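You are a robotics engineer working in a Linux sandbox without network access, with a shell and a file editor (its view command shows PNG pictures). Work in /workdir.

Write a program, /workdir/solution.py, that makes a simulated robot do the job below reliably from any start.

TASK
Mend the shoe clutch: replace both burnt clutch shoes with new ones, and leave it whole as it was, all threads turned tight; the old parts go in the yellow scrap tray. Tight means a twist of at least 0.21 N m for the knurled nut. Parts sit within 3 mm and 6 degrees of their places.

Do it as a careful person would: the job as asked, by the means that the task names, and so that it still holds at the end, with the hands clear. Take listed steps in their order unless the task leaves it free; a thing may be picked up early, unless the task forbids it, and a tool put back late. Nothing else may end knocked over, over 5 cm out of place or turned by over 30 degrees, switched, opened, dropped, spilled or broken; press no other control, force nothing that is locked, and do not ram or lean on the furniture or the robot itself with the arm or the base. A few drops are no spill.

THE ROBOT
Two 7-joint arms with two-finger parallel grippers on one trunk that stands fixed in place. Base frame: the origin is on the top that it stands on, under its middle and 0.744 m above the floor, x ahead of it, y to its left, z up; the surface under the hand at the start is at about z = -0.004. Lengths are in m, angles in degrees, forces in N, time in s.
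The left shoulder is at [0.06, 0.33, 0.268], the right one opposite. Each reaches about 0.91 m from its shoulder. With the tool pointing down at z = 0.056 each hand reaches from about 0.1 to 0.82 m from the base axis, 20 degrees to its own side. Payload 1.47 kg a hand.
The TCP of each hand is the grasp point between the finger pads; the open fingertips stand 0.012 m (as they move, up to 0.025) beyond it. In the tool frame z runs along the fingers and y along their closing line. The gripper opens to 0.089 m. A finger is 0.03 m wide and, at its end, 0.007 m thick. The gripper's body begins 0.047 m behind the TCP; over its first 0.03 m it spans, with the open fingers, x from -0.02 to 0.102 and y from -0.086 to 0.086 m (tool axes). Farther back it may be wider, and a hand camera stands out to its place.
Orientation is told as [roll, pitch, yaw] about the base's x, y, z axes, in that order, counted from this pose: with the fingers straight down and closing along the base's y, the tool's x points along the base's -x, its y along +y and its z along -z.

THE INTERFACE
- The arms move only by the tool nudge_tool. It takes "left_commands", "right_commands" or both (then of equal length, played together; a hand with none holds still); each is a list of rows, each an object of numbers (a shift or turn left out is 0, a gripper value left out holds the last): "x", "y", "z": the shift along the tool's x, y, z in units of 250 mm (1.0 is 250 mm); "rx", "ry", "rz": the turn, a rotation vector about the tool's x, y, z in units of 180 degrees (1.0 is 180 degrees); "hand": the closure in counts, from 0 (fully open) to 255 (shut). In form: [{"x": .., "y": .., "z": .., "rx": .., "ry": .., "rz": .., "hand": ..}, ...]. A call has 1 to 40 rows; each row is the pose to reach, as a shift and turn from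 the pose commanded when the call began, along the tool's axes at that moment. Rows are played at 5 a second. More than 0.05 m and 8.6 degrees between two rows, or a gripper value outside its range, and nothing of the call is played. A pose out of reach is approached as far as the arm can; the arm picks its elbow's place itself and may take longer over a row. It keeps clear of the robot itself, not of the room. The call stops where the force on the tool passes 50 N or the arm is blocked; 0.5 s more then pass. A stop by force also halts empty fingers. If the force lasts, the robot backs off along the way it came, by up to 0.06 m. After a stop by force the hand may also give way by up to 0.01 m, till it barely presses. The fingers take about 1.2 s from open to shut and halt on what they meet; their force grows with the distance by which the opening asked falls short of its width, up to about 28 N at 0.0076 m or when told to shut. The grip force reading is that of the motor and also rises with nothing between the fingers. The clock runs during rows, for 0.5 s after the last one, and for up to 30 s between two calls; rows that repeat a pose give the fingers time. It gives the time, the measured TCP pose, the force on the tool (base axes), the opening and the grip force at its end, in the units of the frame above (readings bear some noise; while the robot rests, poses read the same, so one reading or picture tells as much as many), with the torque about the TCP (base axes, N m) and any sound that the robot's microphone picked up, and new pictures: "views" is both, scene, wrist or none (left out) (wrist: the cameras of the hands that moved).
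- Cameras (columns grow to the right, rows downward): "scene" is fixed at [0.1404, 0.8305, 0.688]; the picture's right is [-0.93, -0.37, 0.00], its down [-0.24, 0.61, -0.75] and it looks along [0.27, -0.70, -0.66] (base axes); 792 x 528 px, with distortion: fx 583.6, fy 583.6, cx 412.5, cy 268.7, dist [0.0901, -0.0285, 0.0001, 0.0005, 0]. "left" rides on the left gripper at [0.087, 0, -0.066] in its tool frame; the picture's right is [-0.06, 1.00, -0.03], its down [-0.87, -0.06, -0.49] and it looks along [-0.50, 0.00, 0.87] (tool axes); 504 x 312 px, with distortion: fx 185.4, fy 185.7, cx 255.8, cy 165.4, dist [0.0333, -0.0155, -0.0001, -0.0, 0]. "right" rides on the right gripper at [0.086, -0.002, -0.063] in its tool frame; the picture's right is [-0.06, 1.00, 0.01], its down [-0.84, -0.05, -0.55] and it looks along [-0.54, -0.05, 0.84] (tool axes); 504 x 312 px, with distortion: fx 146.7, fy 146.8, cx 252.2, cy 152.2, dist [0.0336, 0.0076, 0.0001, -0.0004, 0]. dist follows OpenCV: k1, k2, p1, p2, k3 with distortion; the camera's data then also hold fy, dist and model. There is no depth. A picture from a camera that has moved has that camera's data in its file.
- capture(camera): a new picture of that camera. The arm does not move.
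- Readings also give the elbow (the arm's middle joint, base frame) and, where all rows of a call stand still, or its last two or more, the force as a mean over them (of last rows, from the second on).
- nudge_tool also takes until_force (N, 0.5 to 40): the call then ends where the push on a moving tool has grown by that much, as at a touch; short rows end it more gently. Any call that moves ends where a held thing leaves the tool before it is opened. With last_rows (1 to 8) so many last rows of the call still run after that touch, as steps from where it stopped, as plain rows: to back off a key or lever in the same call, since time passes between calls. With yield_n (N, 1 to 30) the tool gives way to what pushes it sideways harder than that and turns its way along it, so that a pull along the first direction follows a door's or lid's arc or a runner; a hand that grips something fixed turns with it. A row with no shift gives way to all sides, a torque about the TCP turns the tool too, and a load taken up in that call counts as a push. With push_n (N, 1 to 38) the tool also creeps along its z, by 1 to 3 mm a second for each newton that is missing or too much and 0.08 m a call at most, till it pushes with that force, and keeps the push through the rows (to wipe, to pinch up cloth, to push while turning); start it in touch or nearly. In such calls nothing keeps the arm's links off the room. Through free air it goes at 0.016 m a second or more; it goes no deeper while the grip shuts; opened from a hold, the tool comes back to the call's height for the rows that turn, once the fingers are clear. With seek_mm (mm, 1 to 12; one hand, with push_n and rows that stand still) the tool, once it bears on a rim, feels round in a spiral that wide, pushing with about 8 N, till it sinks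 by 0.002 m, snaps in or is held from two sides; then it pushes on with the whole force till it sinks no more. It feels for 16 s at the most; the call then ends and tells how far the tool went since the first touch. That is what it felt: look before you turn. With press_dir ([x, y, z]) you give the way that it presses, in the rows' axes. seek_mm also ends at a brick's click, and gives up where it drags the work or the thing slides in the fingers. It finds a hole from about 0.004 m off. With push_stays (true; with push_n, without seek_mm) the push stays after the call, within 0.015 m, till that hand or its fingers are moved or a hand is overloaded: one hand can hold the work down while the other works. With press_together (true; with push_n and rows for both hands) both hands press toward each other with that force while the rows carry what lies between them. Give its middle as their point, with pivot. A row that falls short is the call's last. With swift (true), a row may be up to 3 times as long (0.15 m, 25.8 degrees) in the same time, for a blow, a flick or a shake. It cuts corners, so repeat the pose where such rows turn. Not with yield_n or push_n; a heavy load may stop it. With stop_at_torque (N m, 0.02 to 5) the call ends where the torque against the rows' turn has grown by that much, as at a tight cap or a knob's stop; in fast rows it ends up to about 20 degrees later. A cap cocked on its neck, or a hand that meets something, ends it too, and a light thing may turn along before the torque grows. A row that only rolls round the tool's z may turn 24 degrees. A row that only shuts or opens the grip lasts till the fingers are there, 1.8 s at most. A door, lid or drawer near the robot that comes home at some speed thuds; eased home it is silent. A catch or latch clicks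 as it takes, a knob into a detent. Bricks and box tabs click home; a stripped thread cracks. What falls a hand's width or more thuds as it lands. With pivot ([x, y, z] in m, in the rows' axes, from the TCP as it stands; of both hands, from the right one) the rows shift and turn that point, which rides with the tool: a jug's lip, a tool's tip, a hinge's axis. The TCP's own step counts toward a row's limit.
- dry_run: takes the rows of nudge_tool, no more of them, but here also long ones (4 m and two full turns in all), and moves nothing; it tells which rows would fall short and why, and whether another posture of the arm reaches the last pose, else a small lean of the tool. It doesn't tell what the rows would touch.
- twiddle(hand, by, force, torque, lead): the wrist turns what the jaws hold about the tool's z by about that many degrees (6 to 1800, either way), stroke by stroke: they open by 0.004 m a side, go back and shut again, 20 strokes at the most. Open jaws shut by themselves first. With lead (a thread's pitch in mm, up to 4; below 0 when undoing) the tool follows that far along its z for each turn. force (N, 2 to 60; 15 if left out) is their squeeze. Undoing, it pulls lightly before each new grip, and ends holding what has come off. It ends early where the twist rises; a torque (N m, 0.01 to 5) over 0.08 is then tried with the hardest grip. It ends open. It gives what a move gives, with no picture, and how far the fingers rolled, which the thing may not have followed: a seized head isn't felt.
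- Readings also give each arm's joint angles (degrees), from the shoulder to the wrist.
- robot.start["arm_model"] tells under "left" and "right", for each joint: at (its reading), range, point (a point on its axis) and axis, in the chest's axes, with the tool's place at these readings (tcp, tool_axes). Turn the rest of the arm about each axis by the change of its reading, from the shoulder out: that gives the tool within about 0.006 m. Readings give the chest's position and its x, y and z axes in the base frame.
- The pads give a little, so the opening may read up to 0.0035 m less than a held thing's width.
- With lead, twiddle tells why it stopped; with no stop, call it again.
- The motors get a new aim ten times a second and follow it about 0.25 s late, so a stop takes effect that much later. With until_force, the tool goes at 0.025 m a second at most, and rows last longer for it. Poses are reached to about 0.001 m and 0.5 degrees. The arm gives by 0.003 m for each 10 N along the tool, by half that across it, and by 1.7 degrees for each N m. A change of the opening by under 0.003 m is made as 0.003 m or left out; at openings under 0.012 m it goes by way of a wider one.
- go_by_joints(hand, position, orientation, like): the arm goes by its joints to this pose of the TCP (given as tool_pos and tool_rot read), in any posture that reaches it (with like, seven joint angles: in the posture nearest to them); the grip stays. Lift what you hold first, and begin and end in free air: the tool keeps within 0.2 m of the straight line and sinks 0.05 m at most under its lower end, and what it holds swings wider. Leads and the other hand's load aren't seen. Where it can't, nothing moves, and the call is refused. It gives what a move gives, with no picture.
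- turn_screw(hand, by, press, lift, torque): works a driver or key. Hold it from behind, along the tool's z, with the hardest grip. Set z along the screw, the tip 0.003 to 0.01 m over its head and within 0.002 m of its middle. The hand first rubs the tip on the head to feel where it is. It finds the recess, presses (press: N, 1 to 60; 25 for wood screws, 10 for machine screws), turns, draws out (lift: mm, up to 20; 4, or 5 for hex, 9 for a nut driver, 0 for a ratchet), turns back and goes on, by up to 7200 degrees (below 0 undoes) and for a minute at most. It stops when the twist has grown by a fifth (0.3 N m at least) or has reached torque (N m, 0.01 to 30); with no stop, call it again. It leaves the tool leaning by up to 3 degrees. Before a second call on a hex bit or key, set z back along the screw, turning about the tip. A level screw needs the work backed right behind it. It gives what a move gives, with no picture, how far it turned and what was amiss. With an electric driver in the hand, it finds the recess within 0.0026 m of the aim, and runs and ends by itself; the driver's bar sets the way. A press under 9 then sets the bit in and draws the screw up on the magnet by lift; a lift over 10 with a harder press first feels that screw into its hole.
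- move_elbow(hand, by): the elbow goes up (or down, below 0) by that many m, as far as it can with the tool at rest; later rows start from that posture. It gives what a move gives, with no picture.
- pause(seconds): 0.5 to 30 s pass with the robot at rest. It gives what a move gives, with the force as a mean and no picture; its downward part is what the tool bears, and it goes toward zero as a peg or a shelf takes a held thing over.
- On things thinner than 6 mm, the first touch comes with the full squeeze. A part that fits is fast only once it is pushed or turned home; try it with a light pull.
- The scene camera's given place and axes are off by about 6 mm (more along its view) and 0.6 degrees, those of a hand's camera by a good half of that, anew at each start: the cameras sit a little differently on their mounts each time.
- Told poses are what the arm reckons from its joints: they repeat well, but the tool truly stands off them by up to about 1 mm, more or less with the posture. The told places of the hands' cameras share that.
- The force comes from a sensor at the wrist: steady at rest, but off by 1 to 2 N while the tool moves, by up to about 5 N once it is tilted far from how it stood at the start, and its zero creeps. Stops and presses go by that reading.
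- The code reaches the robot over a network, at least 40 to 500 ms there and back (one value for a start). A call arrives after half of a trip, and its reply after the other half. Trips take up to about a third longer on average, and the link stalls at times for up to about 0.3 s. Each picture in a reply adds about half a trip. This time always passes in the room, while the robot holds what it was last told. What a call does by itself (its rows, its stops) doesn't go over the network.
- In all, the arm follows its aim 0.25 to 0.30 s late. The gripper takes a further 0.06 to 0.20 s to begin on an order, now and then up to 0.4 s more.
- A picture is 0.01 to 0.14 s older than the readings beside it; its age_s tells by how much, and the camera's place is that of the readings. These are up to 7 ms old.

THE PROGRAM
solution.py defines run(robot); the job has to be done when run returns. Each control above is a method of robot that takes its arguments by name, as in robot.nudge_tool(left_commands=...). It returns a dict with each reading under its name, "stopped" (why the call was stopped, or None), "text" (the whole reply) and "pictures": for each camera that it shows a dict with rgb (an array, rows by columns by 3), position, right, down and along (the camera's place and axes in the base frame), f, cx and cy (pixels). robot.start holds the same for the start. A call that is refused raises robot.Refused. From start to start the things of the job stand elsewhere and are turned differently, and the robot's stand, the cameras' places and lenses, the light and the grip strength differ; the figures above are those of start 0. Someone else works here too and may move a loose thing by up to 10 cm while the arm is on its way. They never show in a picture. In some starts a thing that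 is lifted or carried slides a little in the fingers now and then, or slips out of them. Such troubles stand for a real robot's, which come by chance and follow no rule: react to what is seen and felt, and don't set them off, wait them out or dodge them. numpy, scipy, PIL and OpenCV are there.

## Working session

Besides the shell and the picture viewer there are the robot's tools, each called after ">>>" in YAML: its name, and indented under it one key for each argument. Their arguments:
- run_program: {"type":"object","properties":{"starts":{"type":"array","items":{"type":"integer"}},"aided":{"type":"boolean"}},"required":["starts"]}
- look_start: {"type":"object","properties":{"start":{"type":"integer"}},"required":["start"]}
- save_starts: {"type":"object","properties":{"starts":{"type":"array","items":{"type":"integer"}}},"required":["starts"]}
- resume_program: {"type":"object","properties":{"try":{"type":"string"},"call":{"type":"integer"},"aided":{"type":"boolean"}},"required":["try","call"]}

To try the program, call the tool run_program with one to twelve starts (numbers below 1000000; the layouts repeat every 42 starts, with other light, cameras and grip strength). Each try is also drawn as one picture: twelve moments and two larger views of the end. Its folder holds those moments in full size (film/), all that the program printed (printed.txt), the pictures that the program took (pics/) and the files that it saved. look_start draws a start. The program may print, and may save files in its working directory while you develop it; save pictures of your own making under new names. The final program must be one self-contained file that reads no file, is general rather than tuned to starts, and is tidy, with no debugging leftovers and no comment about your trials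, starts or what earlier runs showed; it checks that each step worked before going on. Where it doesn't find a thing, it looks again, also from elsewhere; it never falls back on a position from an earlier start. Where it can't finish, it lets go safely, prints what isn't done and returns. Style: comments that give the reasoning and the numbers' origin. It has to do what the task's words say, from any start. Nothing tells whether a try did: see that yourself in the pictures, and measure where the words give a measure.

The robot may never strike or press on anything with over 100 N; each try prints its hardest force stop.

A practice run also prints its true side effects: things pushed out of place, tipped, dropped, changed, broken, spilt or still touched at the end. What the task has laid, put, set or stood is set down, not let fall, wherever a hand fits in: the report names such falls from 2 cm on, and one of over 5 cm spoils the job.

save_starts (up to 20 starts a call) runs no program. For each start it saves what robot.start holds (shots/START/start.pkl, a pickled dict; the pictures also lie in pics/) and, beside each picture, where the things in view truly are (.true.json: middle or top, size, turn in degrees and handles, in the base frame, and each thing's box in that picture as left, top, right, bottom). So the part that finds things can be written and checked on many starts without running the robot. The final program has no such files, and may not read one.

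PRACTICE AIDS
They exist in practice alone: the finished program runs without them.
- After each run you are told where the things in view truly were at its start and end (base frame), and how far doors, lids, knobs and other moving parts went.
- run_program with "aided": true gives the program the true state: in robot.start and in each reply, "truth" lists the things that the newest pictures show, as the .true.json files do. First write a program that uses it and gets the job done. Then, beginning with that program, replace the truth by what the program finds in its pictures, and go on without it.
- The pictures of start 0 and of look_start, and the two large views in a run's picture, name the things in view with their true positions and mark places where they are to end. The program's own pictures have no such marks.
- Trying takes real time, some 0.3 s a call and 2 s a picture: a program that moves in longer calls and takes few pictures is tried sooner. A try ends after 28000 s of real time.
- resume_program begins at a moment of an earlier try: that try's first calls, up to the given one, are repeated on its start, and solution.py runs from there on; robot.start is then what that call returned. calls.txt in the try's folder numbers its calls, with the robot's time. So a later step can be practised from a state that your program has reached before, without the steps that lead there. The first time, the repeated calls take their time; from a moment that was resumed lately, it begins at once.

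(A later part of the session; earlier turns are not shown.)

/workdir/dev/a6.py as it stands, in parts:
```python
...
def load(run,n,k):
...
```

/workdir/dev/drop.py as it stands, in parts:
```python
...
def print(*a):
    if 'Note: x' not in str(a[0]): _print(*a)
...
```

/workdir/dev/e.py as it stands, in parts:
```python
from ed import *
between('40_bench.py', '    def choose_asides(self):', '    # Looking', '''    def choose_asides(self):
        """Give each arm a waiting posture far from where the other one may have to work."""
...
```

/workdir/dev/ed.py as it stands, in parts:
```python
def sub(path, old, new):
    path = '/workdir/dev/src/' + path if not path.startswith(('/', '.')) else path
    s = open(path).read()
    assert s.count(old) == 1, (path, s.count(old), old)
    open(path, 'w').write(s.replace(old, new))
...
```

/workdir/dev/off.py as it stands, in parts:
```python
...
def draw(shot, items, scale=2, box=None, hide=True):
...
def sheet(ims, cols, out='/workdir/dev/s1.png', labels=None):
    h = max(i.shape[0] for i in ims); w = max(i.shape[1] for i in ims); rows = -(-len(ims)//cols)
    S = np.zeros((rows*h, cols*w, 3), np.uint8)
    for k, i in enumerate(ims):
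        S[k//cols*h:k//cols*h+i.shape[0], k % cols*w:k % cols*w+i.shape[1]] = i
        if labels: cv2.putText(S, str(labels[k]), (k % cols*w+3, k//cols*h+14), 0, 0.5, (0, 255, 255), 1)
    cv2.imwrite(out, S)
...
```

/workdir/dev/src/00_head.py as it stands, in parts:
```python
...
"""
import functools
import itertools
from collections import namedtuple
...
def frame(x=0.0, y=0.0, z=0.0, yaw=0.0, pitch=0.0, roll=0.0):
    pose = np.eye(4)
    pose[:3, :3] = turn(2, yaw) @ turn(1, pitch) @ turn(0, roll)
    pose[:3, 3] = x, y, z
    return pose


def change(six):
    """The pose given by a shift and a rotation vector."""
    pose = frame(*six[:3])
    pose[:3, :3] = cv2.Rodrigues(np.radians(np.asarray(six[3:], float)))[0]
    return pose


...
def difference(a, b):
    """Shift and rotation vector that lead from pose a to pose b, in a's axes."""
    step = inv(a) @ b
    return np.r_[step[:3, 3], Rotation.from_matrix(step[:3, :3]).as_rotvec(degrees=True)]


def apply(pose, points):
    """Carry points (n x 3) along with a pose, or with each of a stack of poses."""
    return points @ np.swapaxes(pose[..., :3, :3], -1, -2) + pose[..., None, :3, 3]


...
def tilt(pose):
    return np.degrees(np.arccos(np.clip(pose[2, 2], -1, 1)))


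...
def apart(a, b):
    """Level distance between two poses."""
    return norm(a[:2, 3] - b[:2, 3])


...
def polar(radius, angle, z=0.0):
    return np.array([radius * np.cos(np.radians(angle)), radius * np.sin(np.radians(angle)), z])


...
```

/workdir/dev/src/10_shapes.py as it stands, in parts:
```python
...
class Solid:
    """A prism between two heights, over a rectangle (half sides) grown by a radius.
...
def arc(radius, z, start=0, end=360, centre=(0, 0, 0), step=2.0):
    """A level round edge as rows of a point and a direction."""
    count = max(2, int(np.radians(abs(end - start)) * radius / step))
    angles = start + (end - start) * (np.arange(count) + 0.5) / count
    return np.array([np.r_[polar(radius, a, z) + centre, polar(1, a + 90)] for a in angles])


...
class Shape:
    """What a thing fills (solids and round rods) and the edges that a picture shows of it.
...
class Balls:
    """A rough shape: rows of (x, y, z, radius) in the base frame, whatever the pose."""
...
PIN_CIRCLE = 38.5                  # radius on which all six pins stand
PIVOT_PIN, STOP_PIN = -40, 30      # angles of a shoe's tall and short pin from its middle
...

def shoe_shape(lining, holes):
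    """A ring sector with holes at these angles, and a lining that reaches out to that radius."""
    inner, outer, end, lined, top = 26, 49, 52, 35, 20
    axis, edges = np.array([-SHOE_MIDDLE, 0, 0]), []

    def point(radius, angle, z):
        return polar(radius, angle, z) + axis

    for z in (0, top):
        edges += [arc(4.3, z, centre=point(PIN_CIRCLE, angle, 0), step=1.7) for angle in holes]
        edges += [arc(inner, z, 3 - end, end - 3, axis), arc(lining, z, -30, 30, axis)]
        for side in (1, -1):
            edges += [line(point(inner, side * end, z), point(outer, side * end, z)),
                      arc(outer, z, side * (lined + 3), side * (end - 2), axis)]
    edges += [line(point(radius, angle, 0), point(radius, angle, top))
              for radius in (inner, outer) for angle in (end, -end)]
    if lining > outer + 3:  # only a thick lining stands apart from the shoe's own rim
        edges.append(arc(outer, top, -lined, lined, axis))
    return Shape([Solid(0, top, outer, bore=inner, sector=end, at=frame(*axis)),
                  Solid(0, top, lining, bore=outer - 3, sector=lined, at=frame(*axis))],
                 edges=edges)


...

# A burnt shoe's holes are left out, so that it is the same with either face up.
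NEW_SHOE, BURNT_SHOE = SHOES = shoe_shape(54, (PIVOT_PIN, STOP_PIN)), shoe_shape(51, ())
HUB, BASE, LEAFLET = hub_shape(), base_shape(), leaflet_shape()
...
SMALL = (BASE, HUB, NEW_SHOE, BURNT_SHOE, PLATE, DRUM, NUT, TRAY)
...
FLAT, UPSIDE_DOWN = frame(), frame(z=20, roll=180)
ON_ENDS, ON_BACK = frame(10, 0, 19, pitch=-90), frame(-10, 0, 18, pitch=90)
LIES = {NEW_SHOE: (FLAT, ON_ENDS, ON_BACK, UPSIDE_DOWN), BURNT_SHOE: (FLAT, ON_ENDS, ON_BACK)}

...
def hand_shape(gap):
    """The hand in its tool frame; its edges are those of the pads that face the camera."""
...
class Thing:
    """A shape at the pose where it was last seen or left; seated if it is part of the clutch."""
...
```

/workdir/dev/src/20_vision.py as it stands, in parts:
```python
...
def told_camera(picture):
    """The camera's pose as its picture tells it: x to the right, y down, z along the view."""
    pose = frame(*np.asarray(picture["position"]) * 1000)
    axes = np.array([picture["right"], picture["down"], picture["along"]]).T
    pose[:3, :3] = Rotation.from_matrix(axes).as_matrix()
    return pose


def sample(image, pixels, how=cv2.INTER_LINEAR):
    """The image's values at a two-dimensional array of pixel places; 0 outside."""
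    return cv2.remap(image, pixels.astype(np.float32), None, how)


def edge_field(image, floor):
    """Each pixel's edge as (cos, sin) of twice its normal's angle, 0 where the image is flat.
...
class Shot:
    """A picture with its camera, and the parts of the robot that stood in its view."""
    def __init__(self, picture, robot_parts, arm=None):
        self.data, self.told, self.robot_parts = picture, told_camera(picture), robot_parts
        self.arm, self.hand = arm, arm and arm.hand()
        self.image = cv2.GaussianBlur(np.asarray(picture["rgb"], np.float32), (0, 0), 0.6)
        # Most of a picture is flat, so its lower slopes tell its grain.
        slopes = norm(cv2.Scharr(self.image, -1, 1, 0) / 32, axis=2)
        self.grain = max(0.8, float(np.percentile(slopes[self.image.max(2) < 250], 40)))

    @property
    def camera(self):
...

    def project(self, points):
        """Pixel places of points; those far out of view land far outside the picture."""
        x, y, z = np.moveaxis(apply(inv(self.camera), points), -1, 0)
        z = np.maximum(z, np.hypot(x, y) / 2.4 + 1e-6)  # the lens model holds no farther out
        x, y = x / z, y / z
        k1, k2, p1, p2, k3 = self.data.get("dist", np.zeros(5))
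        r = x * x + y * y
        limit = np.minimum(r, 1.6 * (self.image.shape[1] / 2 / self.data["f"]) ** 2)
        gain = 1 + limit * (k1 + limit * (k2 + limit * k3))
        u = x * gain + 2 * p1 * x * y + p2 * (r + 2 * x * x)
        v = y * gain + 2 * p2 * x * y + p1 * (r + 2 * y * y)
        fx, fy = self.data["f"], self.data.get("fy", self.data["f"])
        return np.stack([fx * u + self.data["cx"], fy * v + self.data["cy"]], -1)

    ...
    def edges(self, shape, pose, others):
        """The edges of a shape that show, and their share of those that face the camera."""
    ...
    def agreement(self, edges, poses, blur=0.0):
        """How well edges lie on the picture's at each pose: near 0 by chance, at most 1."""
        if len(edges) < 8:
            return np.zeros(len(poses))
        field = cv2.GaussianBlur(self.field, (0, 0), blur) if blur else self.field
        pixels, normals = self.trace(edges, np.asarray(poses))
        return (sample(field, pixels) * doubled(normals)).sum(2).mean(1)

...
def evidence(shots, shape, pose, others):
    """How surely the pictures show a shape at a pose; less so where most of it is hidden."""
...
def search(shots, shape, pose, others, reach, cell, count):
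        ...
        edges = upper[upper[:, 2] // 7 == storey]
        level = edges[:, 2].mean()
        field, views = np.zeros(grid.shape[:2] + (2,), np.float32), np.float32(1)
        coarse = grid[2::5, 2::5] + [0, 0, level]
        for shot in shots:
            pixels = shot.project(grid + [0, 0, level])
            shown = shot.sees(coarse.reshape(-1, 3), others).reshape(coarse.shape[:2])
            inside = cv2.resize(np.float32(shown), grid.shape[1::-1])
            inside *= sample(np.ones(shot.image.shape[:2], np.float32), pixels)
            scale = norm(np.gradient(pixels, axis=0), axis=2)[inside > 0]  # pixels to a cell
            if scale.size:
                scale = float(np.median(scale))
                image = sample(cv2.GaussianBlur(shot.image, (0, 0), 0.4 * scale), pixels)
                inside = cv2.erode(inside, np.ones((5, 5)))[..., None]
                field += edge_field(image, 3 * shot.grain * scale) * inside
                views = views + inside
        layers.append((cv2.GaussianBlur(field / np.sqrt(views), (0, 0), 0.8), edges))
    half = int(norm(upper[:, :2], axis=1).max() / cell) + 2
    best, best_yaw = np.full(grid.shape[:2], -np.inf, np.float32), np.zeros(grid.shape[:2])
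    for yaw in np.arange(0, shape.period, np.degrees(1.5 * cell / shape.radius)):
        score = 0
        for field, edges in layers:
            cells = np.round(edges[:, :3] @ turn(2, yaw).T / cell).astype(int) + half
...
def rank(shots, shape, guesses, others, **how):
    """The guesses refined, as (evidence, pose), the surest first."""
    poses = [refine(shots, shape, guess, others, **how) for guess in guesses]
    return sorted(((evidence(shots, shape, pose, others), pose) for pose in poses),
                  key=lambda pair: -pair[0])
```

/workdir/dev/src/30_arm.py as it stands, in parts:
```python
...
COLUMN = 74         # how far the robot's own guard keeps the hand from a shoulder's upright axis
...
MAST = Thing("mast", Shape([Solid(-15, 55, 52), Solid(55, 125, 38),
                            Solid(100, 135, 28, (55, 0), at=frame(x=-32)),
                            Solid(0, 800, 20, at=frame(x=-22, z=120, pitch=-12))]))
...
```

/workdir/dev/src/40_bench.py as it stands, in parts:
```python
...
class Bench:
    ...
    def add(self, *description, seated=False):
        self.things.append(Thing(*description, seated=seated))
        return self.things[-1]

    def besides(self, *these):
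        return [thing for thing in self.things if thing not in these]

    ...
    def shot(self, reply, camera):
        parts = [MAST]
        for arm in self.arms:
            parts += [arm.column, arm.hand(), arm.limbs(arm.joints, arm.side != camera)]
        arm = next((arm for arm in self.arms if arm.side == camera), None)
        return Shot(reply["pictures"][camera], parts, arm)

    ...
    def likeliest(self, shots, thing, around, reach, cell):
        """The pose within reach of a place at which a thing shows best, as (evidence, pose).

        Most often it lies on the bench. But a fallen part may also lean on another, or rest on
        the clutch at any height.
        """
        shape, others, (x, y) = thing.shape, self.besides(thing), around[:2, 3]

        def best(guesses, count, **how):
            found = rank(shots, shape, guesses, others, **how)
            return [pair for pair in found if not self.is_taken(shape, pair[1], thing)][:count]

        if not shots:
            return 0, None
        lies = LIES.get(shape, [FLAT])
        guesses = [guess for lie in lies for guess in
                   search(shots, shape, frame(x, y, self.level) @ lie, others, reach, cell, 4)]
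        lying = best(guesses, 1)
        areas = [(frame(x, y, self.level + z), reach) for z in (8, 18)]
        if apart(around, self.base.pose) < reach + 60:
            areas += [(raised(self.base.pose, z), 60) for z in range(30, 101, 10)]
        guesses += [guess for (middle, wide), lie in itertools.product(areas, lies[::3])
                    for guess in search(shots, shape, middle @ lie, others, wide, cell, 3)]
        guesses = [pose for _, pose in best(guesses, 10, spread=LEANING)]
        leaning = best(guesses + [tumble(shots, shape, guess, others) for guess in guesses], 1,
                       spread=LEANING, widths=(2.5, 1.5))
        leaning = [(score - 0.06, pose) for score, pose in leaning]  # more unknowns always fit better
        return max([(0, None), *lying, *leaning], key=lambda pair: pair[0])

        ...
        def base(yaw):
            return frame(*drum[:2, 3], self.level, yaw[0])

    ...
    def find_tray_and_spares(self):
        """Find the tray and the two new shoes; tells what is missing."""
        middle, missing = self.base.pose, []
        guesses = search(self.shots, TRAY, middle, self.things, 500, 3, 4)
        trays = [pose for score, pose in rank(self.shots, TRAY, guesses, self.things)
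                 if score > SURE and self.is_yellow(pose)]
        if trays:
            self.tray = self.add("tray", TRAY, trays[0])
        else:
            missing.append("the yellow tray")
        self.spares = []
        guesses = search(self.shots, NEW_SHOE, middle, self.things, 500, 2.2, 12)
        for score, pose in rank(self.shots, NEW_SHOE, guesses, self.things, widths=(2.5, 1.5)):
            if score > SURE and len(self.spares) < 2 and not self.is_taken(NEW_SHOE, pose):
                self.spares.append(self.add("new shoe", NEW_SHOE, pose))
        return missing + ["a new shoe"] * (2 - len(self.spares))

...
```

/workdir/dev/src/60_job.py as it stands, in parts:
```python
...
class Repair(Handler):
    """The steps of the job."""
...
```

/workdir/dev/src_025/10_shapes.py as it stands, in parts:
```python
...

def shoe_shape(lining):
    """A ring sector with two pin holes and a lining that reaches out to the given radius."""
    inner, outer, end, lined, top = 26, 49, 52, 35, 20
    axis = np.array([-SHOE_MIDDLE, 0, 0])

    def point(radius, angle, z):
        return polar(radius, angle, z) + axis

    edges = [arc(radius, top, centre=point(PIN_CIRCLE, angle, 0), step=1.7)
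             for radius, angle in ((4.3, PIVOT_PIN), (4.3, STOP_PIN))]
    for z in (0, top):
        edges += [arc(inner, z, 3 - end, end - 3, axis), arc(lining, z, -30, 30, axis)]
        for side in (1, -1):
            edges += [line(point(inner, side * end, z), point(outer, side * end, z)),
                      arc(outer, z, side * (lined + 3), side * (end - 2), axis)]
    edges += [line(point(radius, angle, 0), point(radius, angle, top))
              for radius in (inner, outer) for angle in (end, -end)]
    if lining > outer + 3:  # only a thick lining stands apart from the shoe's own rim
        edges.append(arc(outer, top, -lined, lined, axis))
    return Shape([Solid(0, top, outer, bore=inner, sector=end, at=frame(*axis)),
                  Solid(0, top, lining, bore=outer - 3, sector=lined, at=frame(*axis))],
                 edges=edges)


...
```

```bash
cd /workdir/dev
cat > dd.py <<'E'
"""the recorded searches as an offline set"""
from off import *
def unslim(x):
    d,ce,parts,gap=x
    P=[]
    for n,p,b in parts:
        if b is not None: P.append(Thing(n,Balls(np.c_[b[0],b[1]])))
        elif n=='mast': P.append(MAST)
        elif n=='hand': P.append(Thing(n,hand_shape(gap),p))
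        else: P.append(Thing(n,Shape([Solid(-15,323,COLUMN),Solid(-15,3,half=(88,66),at=frame(x=-15))]),p))
    cam=told_camera(d); h=min([p for p in P if p.name=='hand'],key=lambda p:norm(p.pose[:3,3]-cam[:3,3]))
    arm=type('A',(),dict(camera_error=ce,hand=staticmethod(lambda:h)))
    return Shot(d,P,arm)
def mid(t):
    e=t.shape.edges[:,:3]; return apply(t.pose,np.array([[0,0,e[:,2].max()/2]]))[0]
def case(f):
    D=pickle.load(open(f,'rb')); b=Repair.__new__(Repair); b.things=[]; b.level=D['level']; b.sought=[]; b.barred=[]; b.arms=[]; b.clutter=None
    for nm,s,p,se,me in D['known']:
        t=b.add(nm,globals()[s],p,seated=se)
        if me: T_=t
        if nm in('base','tray','hub'): setattr(b,nm,t)
    tr={}
    for t in D['truth']:
        if 'centre' in t: tr[(t['name'],round(t['centre'][0],2),round(t['centre'][1],2))]=t
    D['tr']=list(tr.values()); D['shots']=[unslim(x) for x in D['rounds'][0][0]]; D['more']=[unslim(x) for x in D['extra']]; D['args']=D['rounds'][0][1]
    key=T_.name.split()[-1]
    same=[t for t in D['tr'] if key in t['name'] and ('burnt' in t['name'])==('burnt' in T_.name)]
    D['loose']=[t for t in same if all(norm(np.array(t['centre'])*1000-mid(o))>17 for o in b.besides(T_) if o.shape is T_.shape or (o.shape in SHOES and T_.shape in SHOES))]
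    D['id']=f.split('/')[-2].replace('_start','s')[1:]+'.'+f[-6:-4]
    return b,T_,D
FILES=sorted(glob.glob('/workdir/runs/02[6-9]_*/drop_*.pkl'))+sorted(glob.glob('/workdir/runs/03*/drop_*.pkl'))
def by_id(i): r,s=i.split('s'); n,k=s.split('.'); return case(f'/workdir/runs/0{r}_start{n}/drop_{k}.pkl')
def crop(shot,p,items=(),half=45,scale=2.5):
    u,v=shot.project(np.array([p],float))[0]; return draw(shot,items,scale,(round(u)-half,round(v)-half,round(u)+half,round(v)+half))[:int(2*half*scale),:int(2*half*scale)]
E
cat > a8.py <<'E'
from dd import *
ims=[];lab=[];seen=set()
for f in FILES:
    b,t,D=case(f)
    if t.shape in SHOES:
        for x in D['loose']:
            c=np.array(x['centre'])*1000; k=(f.split('/')[-2],)+tuple((c/25).round())
            if k in seen or norm(c[:2]-D['args'][0][:2,3])>170: continue
            seen.add(k)
            for s in D['shots'][:2]:
                ims.append(crop(s,c,half=34)); lab.append('%s t%d z%d'%(D['id'][2:],x['tilt'],c[2]-b.level))
print(len(ims)); sheet(ims[:70],10,labels=lab); print(x)
E
python3 a8.py
```

```text
58
{'name': 'relined clutch shoe', 'centre': [0.404, 0.21, 0.01], 'size': [0.038, 0.077, 0.02], 'yaw': -113.0, 'tilt': 90, 'foot_top_z': [-0.014, 0.034]}
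```

View /workdir/dev/s1.png

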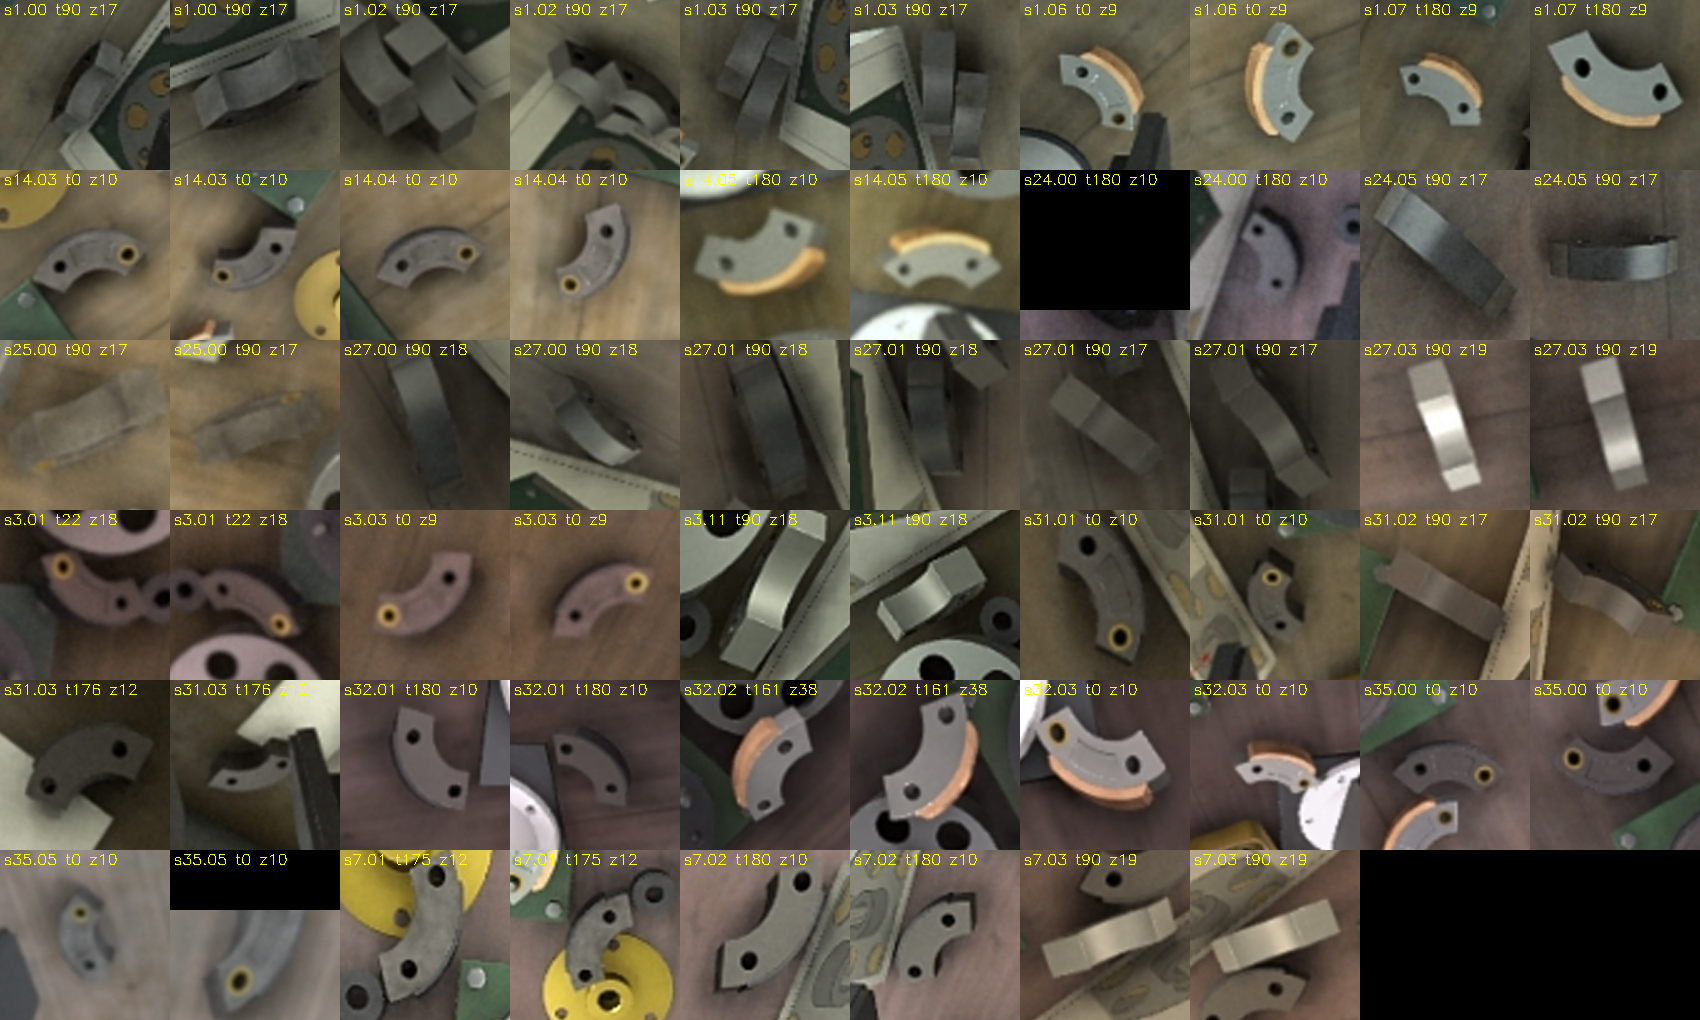

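```bash
cd /workdir/dev && rm -rf src_027 && cp -r src src_027 && python3 - <<'E'
from ed import *
sub('00_head.py', "import functools\n", "import copy\nimport functools\n")
sub('10_shapes.py', '''def shoe_shape(lining, holes):
    """A ring sector with holes at these angles, and a lining that reaches out to that radius."""''', '''def shoe_shape(lining):
    """A ring sector with two holes, and a lining that reaches out to that radius."""''')
sub('10_shapes.py', '''        edges += [arc(4.3, z, centre=point(PIN_CIRCLE, angle, 0), step=1.7) for angle in holes]
''', '''        edges += [arc(4.3, z, centre=point(PIN_CIRCLE, angle, 0), step=1.7)
                  for angle in (PIVOT_PIN, STOP_PIN)]
''')
sub('10_shapes.py', '''# A burnt shoe's holes are left out, so that it is the same with either face up.
NEW_SHOE, BURNT_SHOE = SHOES = shoe_shape(54, (PIVOT_PIN, STOP_PIN)), shoe_shape(51, ())''', '''NEW_SHOE, BURNT_SHOE = SHOES = shoe_shape(54), shoe_shape(51)''')
sub('10_shapes.py', "LIES = {NEW_SHOE: (FLAT, ON_ENDS, ON_BACK, UPSIDE_DOWN), BURNT_SHOE: (FLAT, ON_ENDS, ON_BACK)}", "LIES = dict.fromkeys(SHOES, (FLAT, UPSIDE_DOWN, ON_BACK))")
sub('20_vision.py', '''        self.grain = max(0.8, float(np.percentile(slopes[self.image.max(2) < 250], 40)))
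''', '''        self.grain = max(0.8, float(np.percentile(slopes[self.image.max(2) < 250], 40)))
        self.mask = np.ones(self.image.shape[:2], np.float32)  # 0 where edges do not count
''')
sub('20_vision.py', '''    def project(self, points):''', '''    def blind_to(self, things):
        """The same picture without the edges of these things, lest they pass for another's."""
        other = copy.copy(self)
        other.mask = self.mask.copy()
        for thing in things:
            edges, _ = self.edges(thing.shape, thing.pose, [])
            for u, v in self.project(apply(thing.pose, edges[:, :3])):
                cv2.circle(other.mask, (round(u), round(v)), 2, 0, cv2.FILLED)
        other.field = self.field * other.mask[..., None]
        return other

    def project(self, points):''')
sub('20_vision.py', "inside *= sample(np.ones(shot.image.shape[:2], np.float32), pixels)", "inside *= sample(np.ones_like(shot.mask), pixels)")
sub('20_vision.py', "field += edge_field(image, 3 * shot.grain * scale) * inside", "counts = inside * sample(shot.mask, pixels)[..., None]\n                field += edge_field(image, 3 * shot.grain * scale) * counts")
sub('40_bench.py', '''        lies = LIES.get(shape, [FLAT])
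''', '''        shots = [shot.blind_to([other for other in others if other.shape in SMALL]) for shot in shots]
        lies = LIES.get(shape, [FLAT])
''')
sub('40_bench.py', "lies[::3]", "lies[:2]")
E
cat >> dd.py <<'E'
def true_pose(x,shape,shots,level):
    c=np.array(x['centre'])*1000; G=[]
    if x['tilt']<3: G=[frame(*c,x['yaw'])@frame(z=-10)]
    else:
        for a in range(0,360,15):
            R=change([0,0,0,*polar(x['tilt'],a)[:2],0])
            for y in (range(0,360,15) if x['tilt']<178 else [0]):
                P=frame(*c)@R@frame(yaw=y)@frame(z=-10)
                if 80<x['tilt']<100 and P[2,0]>-.9: continue
                G.append(P)
        sc=sum(s.agreement(shape.edges,G,1.5) for s in shots); G=[G[i] for i in np.argsort(-sc)[:12]]
    return rank(shots,shape,G,[],spread=(1,1,1,3,3,6) if x['tilt']>=3 else (1,1,.5,.02,.02,1),widths=(2.5,1.5))[0]
def shoe_cases(make=False):
    if make:
        out=[];seen={}
        for f in FILES:
            b,t,D=case(f)
            if t.shape not in SHOES: continue
            shoes=[x for x in D['tr'] if 'shoe' in x['name'] and x['centre'][2]>-.1]; P=None
            for x in D['loose']:
                c=np.array(x['centre'])*1000; k=(f.split('/')[-2],)+tuple((c/25).round())
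                if seen.get(k,0)>1 or norm(c[:2]-D['args'][0][:2,3])>170: continue
                seen[k]=seen.get(k,0)+1
                P=P or [('burnt' in y['name'],true_pose(y,SHOES['burnt' in y['name']],D['shots']+D['more'],b.level)[1]) for y in shoes]
                out.append((f,P,shoes.index(x)))
        pickle.dump(out,open('shoes.pkl','wb'))
    for f,P,i in pickle.load(open('/workdir/dev/shoes.pkl','rb')):
        b,t,D=case(f); b.things=[o for o in b.things if o.shape not in SHOES]
        S=[b.add('burnt shoe' if k else 'new shoe',SHOES[k],p,seated=bool(apart(p,b.base.pose)<40 and tilt(p)<2)) for k,p in P]
        yield b,S[i],D
E
cat > a9.py <<'E'
from dd import *
import time
for b,t,D in shoe_cases(len(sys.argv)>1):
    true=t.pose; o=b.besides(t); t0=time.time(); row=[]
    for shots in (D['shots'],D['shots']+D['more']):
        bl=[s.blind_to([x for x in o if x.shape in SMALL]) for s in shots]
        sc,p=b.likeliest(shots,t,*D['args']); d=difference(true,p) if p is not None else np.ones(6)*99
        row.append('true %.2f/%.2f found %.2f d %3.0f %3.0f %s'%(evidence(shots,t.shape,true,o),evidence(bl,t.shape,true,o),sc,norm(d[:3]),norm(d[3:]),'  ' if norm(d[:3])<3 and norm(d[3:])<7 else 'XX'))
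    print('%-9s %-5s t%3.0f r%3.0f'%(D['id'],t.name[:4],tilt(true),apart(true,D['args'][0])),' | '.join(row),'%.0fs'%(time.time()-t0),flush=True)
E
timeout 570 python3 a9.py make
```

```text
27s1.00   burn  t 90 r113 true 0.62/0.62 found 0.60 d   1   9 XX | true 0.63/0.63 found 0.61 d   2   9 XX 37s
27s1.02   burn  t 90 r110 true 0.72/0.55 found 0.45 d  20 180 XX | true 0.72/0.58 found 0.48 d  19 178 XX 37s
27s1.02   burn  t 89 r138 true 0.60/0.57 found 0.34 d 125  43 XX | true 0.59/0.55 found 0.44 d 130 143 XX 36s
27s1.03   burn  t 91 r 32 true 0.67/0.41 found 0.37 d  21 180 XX | true 0.65/0.42 found 0.39 d  20 180 XX 36s
27s1.04   burn  t 92 r 52 true 0.58/0.43 found 0.69 d 276 167 XX | true 0.59/0.45 found 0.42 d   3   9 XX 35s
27s1.06   new   t  0 r126 true 0.88/0.88 found 0.88 d   0   0    | true 0.87/0.87 found 0.87 d   0   0    38s
27s1.07   new   t179 r100 true 0.92/0.92 found 0.92 d   0   1    | true 0.93/0.93 found 0.92 d   0   1    38s
27s14.03  burn  t  0 r 32 true 0.73/0.70 found 0.70 d   0   0    | true 0.79/0.77 found 0.77 d   0   0    35s
27s14.04  burn  t  0 r 72 true 0.83/0.83 found 0.84 d   0   0    | true 0.83/0.83 found 0.83 d   0   0    36s
27s14.05  new   t177 r164 true 0.86/0.86 found 0.86 d   1   3    | true 0.87/0.87 found 0.86 d   1   3    39s
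27s24.00  burn  t176 r166 true 0.54/0.54 found 0.76 d   1   9 XX | true 0.50/0.50 found 0.75 d   1   9 XX 37s
27s24.03  burn  t175 r163 true 0.75/0.75 found 0.83 d   1   6    | true 0.74/0.74 found 0.82 d   1   6    35s
27s24.05  burn  t 88 r 56 true 0.52/0.52 found 0.47 d   4   6 XX | true 0.44/0.44 found 0.41 d   2  13 XX 20s
27s25.00  burn  t 93 r104 true 0.47/0.47 found 0.61 d 276 136 XX | true 0.45/0.45 found 0.42 d 139 110 XX 38s
27s27.00  burn  t 87 r 62 true 0.41/0.41 found 0.40 d   1   4    | true 0.35/0.35 found 0.36 d  47  48 XX 39s
```

```bash
cd /workdir/dev && cat > a9.py <<'E'
from dd import *
import time
k,m=int(sys.argv[1]),int(sys.argv[2]); lo=int(sys.argv[3]) if len(sys.argv)>3 else 0
for i,(b,t,D) in enumerate(shoe_cases()):
    if i%m!=k or i<lo: continue
    true=t.pose; o=b.besides(t); t0=time.time(); row=[]
    for shots in (D['shots'],):
        bl=[s.blind_to([x for x in o if x.shape in SMALL]) for s in shots]
        sc,p=b.likeliest(shots,t,*D['args']); d=difference(true,p) if p is not None else np.ones(6)*99
        row.append('true %.2f/%.2f found %.2f d %3.0f %3.0f %s'%(evidence(shots,t.shape,true,o),evidence(bl,t.shape,true,o),sc,norm(d[:3]),norm(d[3:]),'  ' if norm(d[:3])<3 and norm(d[3:])<10 else 'XX'))
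    print('%2d %-9s %-5s t%3.0f r%3.0f'%(i,D['id'],t.name[:4],tilt(true),apart(true,D['args'][0])),' | '.join(row),'%.0fs'%(time.time()-t0),flush=True)
E
export OMP_NUM_THREADS=1 OPENBLAS_NUM_THREADS=1; (python3 a9.py 0 2 15 > o0.txt & python3 a9.py 1 2 15 > o1.txt; wait); sort -n o0.txt o1.txt
```

```text
15 27s27.01  burn  t 88 r 56 true 0.50/0.50 found 0.60 d  23 177 XX 16s
16 27s27.01  burn  t 91 r 62 true 0.71/0.71 found 0.66 d   1   1    16s
17 27s27.02  burn  t 89 r126 true 0.67/0.63 found 0.58 d   0   0    16s
18 27s27.03  new   t 91 r 30 true 0.92/0.92 found 0.89 d   2   8    17s
19 27s3.01   burn  t 20 r 72 true 0.76/0.41 found 0.55 d 237 106 XX 17s
20 27s3.03   burn  t  0 r 68 true 0.85/0.85 found 0.85 d   1   0    16s
21 27s3.11   new   t 88 r114 true 0.82/0.82 found 0.69 d   2   9    16s
22 27s3.12   new   t 89 r138 true 0.70/0.66 found 0.64 d  21 175 XX 16s
23 27s31.01  burn  t  0 r103 true 0.68/0.68 found 0.75 d   2   0    16s
24 27s31.02  burn  t 91 r 39 true 0.67/0.59 found 0.57 d   1   2    16s
25 27s31.03  burn  t176 r 64 true 0.70/0.70 found 0.67 d   2   4    9s
26 27s31.04  burn  t178 r  3 true 0.85/0.85 found 0.86 d   1   2    9s
27 27s32.01  burn  t178 r 66 true 0.87/0.87 found 0.86 d   1   2    15s
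28 27s32.02  new   t161 r 73 true 0.88/0.58 found 0.65 d 205 159 XX 16s
29 27s32.03  new   t  0 r130 true 0.83/0.83 found 0.83 d   0   0    16s
30 27s35.00  burn  t  0 r 44 true 0.79/0.78 found 0.78 d   0   0    15s
31 27s35.02  burn  t  0 r 73 true 0.80/0.77 found 0.77 d   0   1    16s
32 27s35.05  burn  t  0 r171 true 0.61/0.61 found 0.61 d   1   0    16s
33 27s35.06  burn  t  0 r170 true 0.61/0.61 found 0.61 d   1   0    16s
34 27s7.01   burn  t171 r108 true 0.78/0.66 found 0.64 d   1   9    16s
35 27s7.02   burn  t175 r127 true 0.82/0.61 found 0.60 d   2   5    16s
36 27s7.02   burn  t180 r129 true 0.78/0.78 found 0.78 d   1   0    16s
37 27s7.03   new   t 89 r 58 true 0.87/0.82 found 0.78 d   2  10 XX 16s
```

```bash
cd /workdir && cat dev/n.sh; dev/n.sh 027_start31 261 280 | cut -c1-210; echo; dev/n.sh 027_start27 359 378 | cut -c1-210; echo; dev/n.sh 027_start24 308 322 | cut -c1-210
```

```text
#!/bin/bash
# usage: dev/n.sh RUN FROM TO  : notes of these calls
awk -F'[][]' -v a=$2 -v b=$3 '$2>=a && $2<=b' /workdir/runs/$1/notes.txt | sed 's/  */ /g; s/\[ /[/g; s/ \]/]/g' | cut -c1-${4:-200}
[261] t=671.7 play right 15 [9.82 0.16 47.57 -0. -0. 0.] None {'until_force': 5} -> z 35.20 gap 19.90 F [0.5 -1.4 -1.8] T -0.01 j7 -32.50 STOP
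[261] t=671.7 lower burnt shoe True [1.74 -0.09 0.67 -0. -0.19 -0.33] | true-est [-0.13 1.34 -0.34] yaw -9.3 tilt 90
[262] t=673.4 play right 3 [0. 0. 0. 0. 0. 0.] 32 {} -> z 35.30 gap 31.50 F [0.9 -1.2 -0.2] T -0.00 j7 -32.50 
[263] t=675.9 play right 9 [-8.93 0. -42.03 -0. 0. -0.] None {'until_force': 10} -> z 78.00 gap 31.50 F [0.5 -1.1 -0.1] T -0.01 j7 -33.90 
[264] t=675.9 track burnt shoe True [0. 2.73 1.05 -0.] ev 0.50 | true-est [-0.51 -4.47 -7.08] yaw 0.0 tilt 90
[264] t=675.9 REACH burnt shoe left cost 83.78 [379.51 27.48 12.07]
[268] t=684.3 track burnt shoe False [0. 0. 0. -0.] ev 0.23 | true-est [-0.51 -4.47 -7.08] yaw 0.0 tilt 90
[269] t=685.6 play left 2 [0. 0. -0. -0. 0. -0.] None {} -> z 65.90 gap 86.30 F [-0.8 -0.2 0.1] T -0.01 j7 25.80 
[270] t=688.7 play left 12 [20.93 0. 39.37 0. 0. -0.] None {'until_force': 5} -> z 21.90 gap 86.30 F [-0.8 -0.2 0.1] T 0.00 j7 24.50 
[271] t=690.5 play left 3 [0. 0. 0. 0. 0. 0.] 72 {} -> z 22.60 gap 76.00 F [-1.8 -0.1 3.4] T -0.05 j7 24.90 
[271] t=690.5 reached True burnt shoe left cost 83.78 [379.36 27.49 12.07]
[272] t=693.0 play left 9 [-20.74 0.86 -39.56 0.07 0.2 0.13] None {'until_force': 12} -> z 66.50 gap 76.00 F [-0.9 -0.4 -1.9] T -0.02 j7 26.40 
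[274] t=701.0 go_by_joints heard: thud | stopped (left hand): the held thing left the tool; the commanded pose is now the measured one
[275] t=703.2 play left 3 [0. 0. 0. 0. 0. 0.] 86 {} -> z 383.40 gap 86.10 F [-1. -0.3 -0.2] T -0.03 j7 -42.90 

[359] t=923.8 play right 15 [-6.66 -0.02 47.5 0. -0. 0.] None {'until_force': 5} -> z 36.80 gap 20.00 F [-0.1 0. -1.8] T 0.03 j7 92.30 STOP
[359] t=923.8 lower new shoe True [-0.8 -0.22 0.07 -0.05 -0.02 -0.02] | true-est [0.15 0.28 0.57] yaw 13.0 tilt 90
[360] t=925.6 play right 3 [0. 0. 0. 0. 0. 0.] 32 {} -> z 37.00 gap 31.60 F [-0.4 -0.1 -0.3] T 0.03 j7 92.30 
[361] t=928.1 play right 9 [6. -0.12 -42.12 0. 0. 0.] None {'until_force': 10} -> z 79.10 gap 31.60 F [-0.2 0. -0.7] T 0.02 j7 89.50 
[362] t=928.1 track new shoe True [0. -1.02 0.14 0.] ev 0.66 | true-est [-3.64 0.35 -3.63] yaw -0.0 tilt 90
[362] t=928.1 REACH new shoe right cost 51.86 [230.92 47.8 16.62]
[363] t=934.0 play right 3 [0. 0. 0. 0. 0. 0.] 86 {} -> z 78.90 gap 86.00 F [-0.2 0. -0.3] T 0.02 j7 89.60 
[367] t=939.1 track new shoe False [0. 0. -0. -0.] ev 0.33 | true-est [-3.64 0.35 -3.63] yaw -0.0 tilt 90
[367] t=939.1 track drum True [0.18 -0.36 0. 0.17] ev 0.84 | true-est [-0.12 0.76 0.48] yaw -0.3 tilt 0
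[367] t=939.1 track nut False [0. -0. 0. 0.] ev 0.00 | true-est [0.38 -0.88 0.5] yaw 0.0 tilt 0
[367] t=939.1 track new shoe False [0. 0. 0. 0.] ev 0.05 | true-est [-0.29 -0.28 0.26] yaw -0.1 tilt 0
[368] t=940.7 play right 2 [0. 0. 0. -0. 0. -0.] None {} -> z 70.70 gap 86.00 F [-0.3 -0.1 0.] T 0.02 j7 -7.30 
[369] t=943.8 play right 12 [20.64 -0. 38.82 -0. 0. -0.] None {'until_force': 5} -> z 26.40 gap 86.00 F [0.1 0. -0.4] T 0.02 j7 -6.60 
[370] t=945.6 play right 3 [0. 0. 0. 0. 0. 0.] 72 {} -> z 26.80 gap 76.40 F [-0.6 0. 0.5] T 0.01 j7 -6.70 
[370] t=945.6 reached True new shoe right cost 51.86 [230.88 47.81 16.62]
[371] t=948.1 play right 9 [-20.7 0.74 -38.79 -0.01 0. -0.01] None {'until_force': 12} -> z 70.70 gap 76.40 F [-0.2 0.2 -2.] T 0.00 j7 -7.20 
[374] t=959.1 go_by_joints heard: thud | stopped (right hand): the held thing left the tool; the commanded pose is now the measured one
[375] t=961.7 play right 3 [0. 0. 0. 0. 0. 0.] 86 {} -> z 352.70 gap 86.00 F [0.2 -0.1 -0.3] T 0.02 j7 16.90 

[308] t=672.0 play right 15 [-41.67 0.06 21.83 0. 0. -0.] None {'until_force': 5} -> z 15.50 gap 77.10 F [0.1 -0.6 0.4] T -0.05 j7 155.00 STOP
[308] t=672.0 lower burnt shoe True [-1.48 0.06 -0.07 0.11 -0.14 -0.02] | true-est [0.41 0.79 2.3] yaw -10.8 tilt 90
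[309] t=673.5 play right 3 [0. 0. 0. 0. 0. 0.] 86 {} -> z 15.50 gap 86.70 F [0.1 -0.7 0.2] T -0.01 j7 155.00 
[310] t=675.9 play right 9 [38.76 0. -20.17 0. 0. 0.] None {'until_force': 10} -> z 59.70 gap 86.70 F [0. -0.5 0.1] T -0.01 j7 154.40 
[311] t=675.9 track burnt shoe True [0. 0.44 0.64 -0.] ev 0.64 | true-est [-0.17 0.18 -0.23] yaw 0.0 tilt 90
[311] t=675.9 REACH burnt shoe left cost 31.54 [306.37 -128.01 12.23]
[312] t=682.9 play left 3 [0. 0. 0. 0. 0. 0.] 32 {} -> z 400.10 gap 31.60 F [-0.3 -0.4 -0.2] T -0.00 j7 0.10 
[316] t=691.9 track burnt shoe False [0. 0. 0. -0.] ev -0.08 | true-est [38.83 -55.82 -0.23] yaw -1.0 tilt 90
[317] t=693.9 play left 2 [0. -0. 0. 0. -0. 0.] None {} -> z 73.80 gap 31.60 F [0. -0.4 0.2] T 0.01 j7 50.70 
[318] t=697.0 play left 12 [0. 0. 42.98 -0. 0. 0.] None {'until_force': 5} -> z 30.20 gap 31.60 F [-0.1 -0.2 0.3] T 0.01 j7 50.80 
[319] t=698.6 play left 3 [0. 0. 0. 0. 0. 0.] 10 {} -> z 30.30 gap 9.60 F [0. -0.3 0.3] T 0.01 j7 50.80 
[320] t=700.2 play left 3 [0. 0. 0. 0. 0. 0.] 32 {} -> z 30.20 gap 31.60 F [0. -0.2 0.] T 0.01 j7 50.80 
[321] t=702.7 play left 9 [-0. 0. -42.98 0. 0. -0.] None {'until_force': 10} -> z 73.30 gap 31.60 F [0. -0.2 0.] T -0.00 j7 50.90 
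```

```bash
cd /workdir/dev && export OMP_NUM_THREADS=1 OPENBLAS_NUM_THREADS=1; (python3 t.py 26 $(seq 0 2 40) > t0.txt 2>&1 & python3 t.py $(seq 1 2 41) > t1.txt 2>&1; wait); sort -n t0.txt t1.txt | cut -c1-190
```

```text
Still running in the background as job /tmp/bash_jobs.1000/ce573b493b77 (pid 7880).
```

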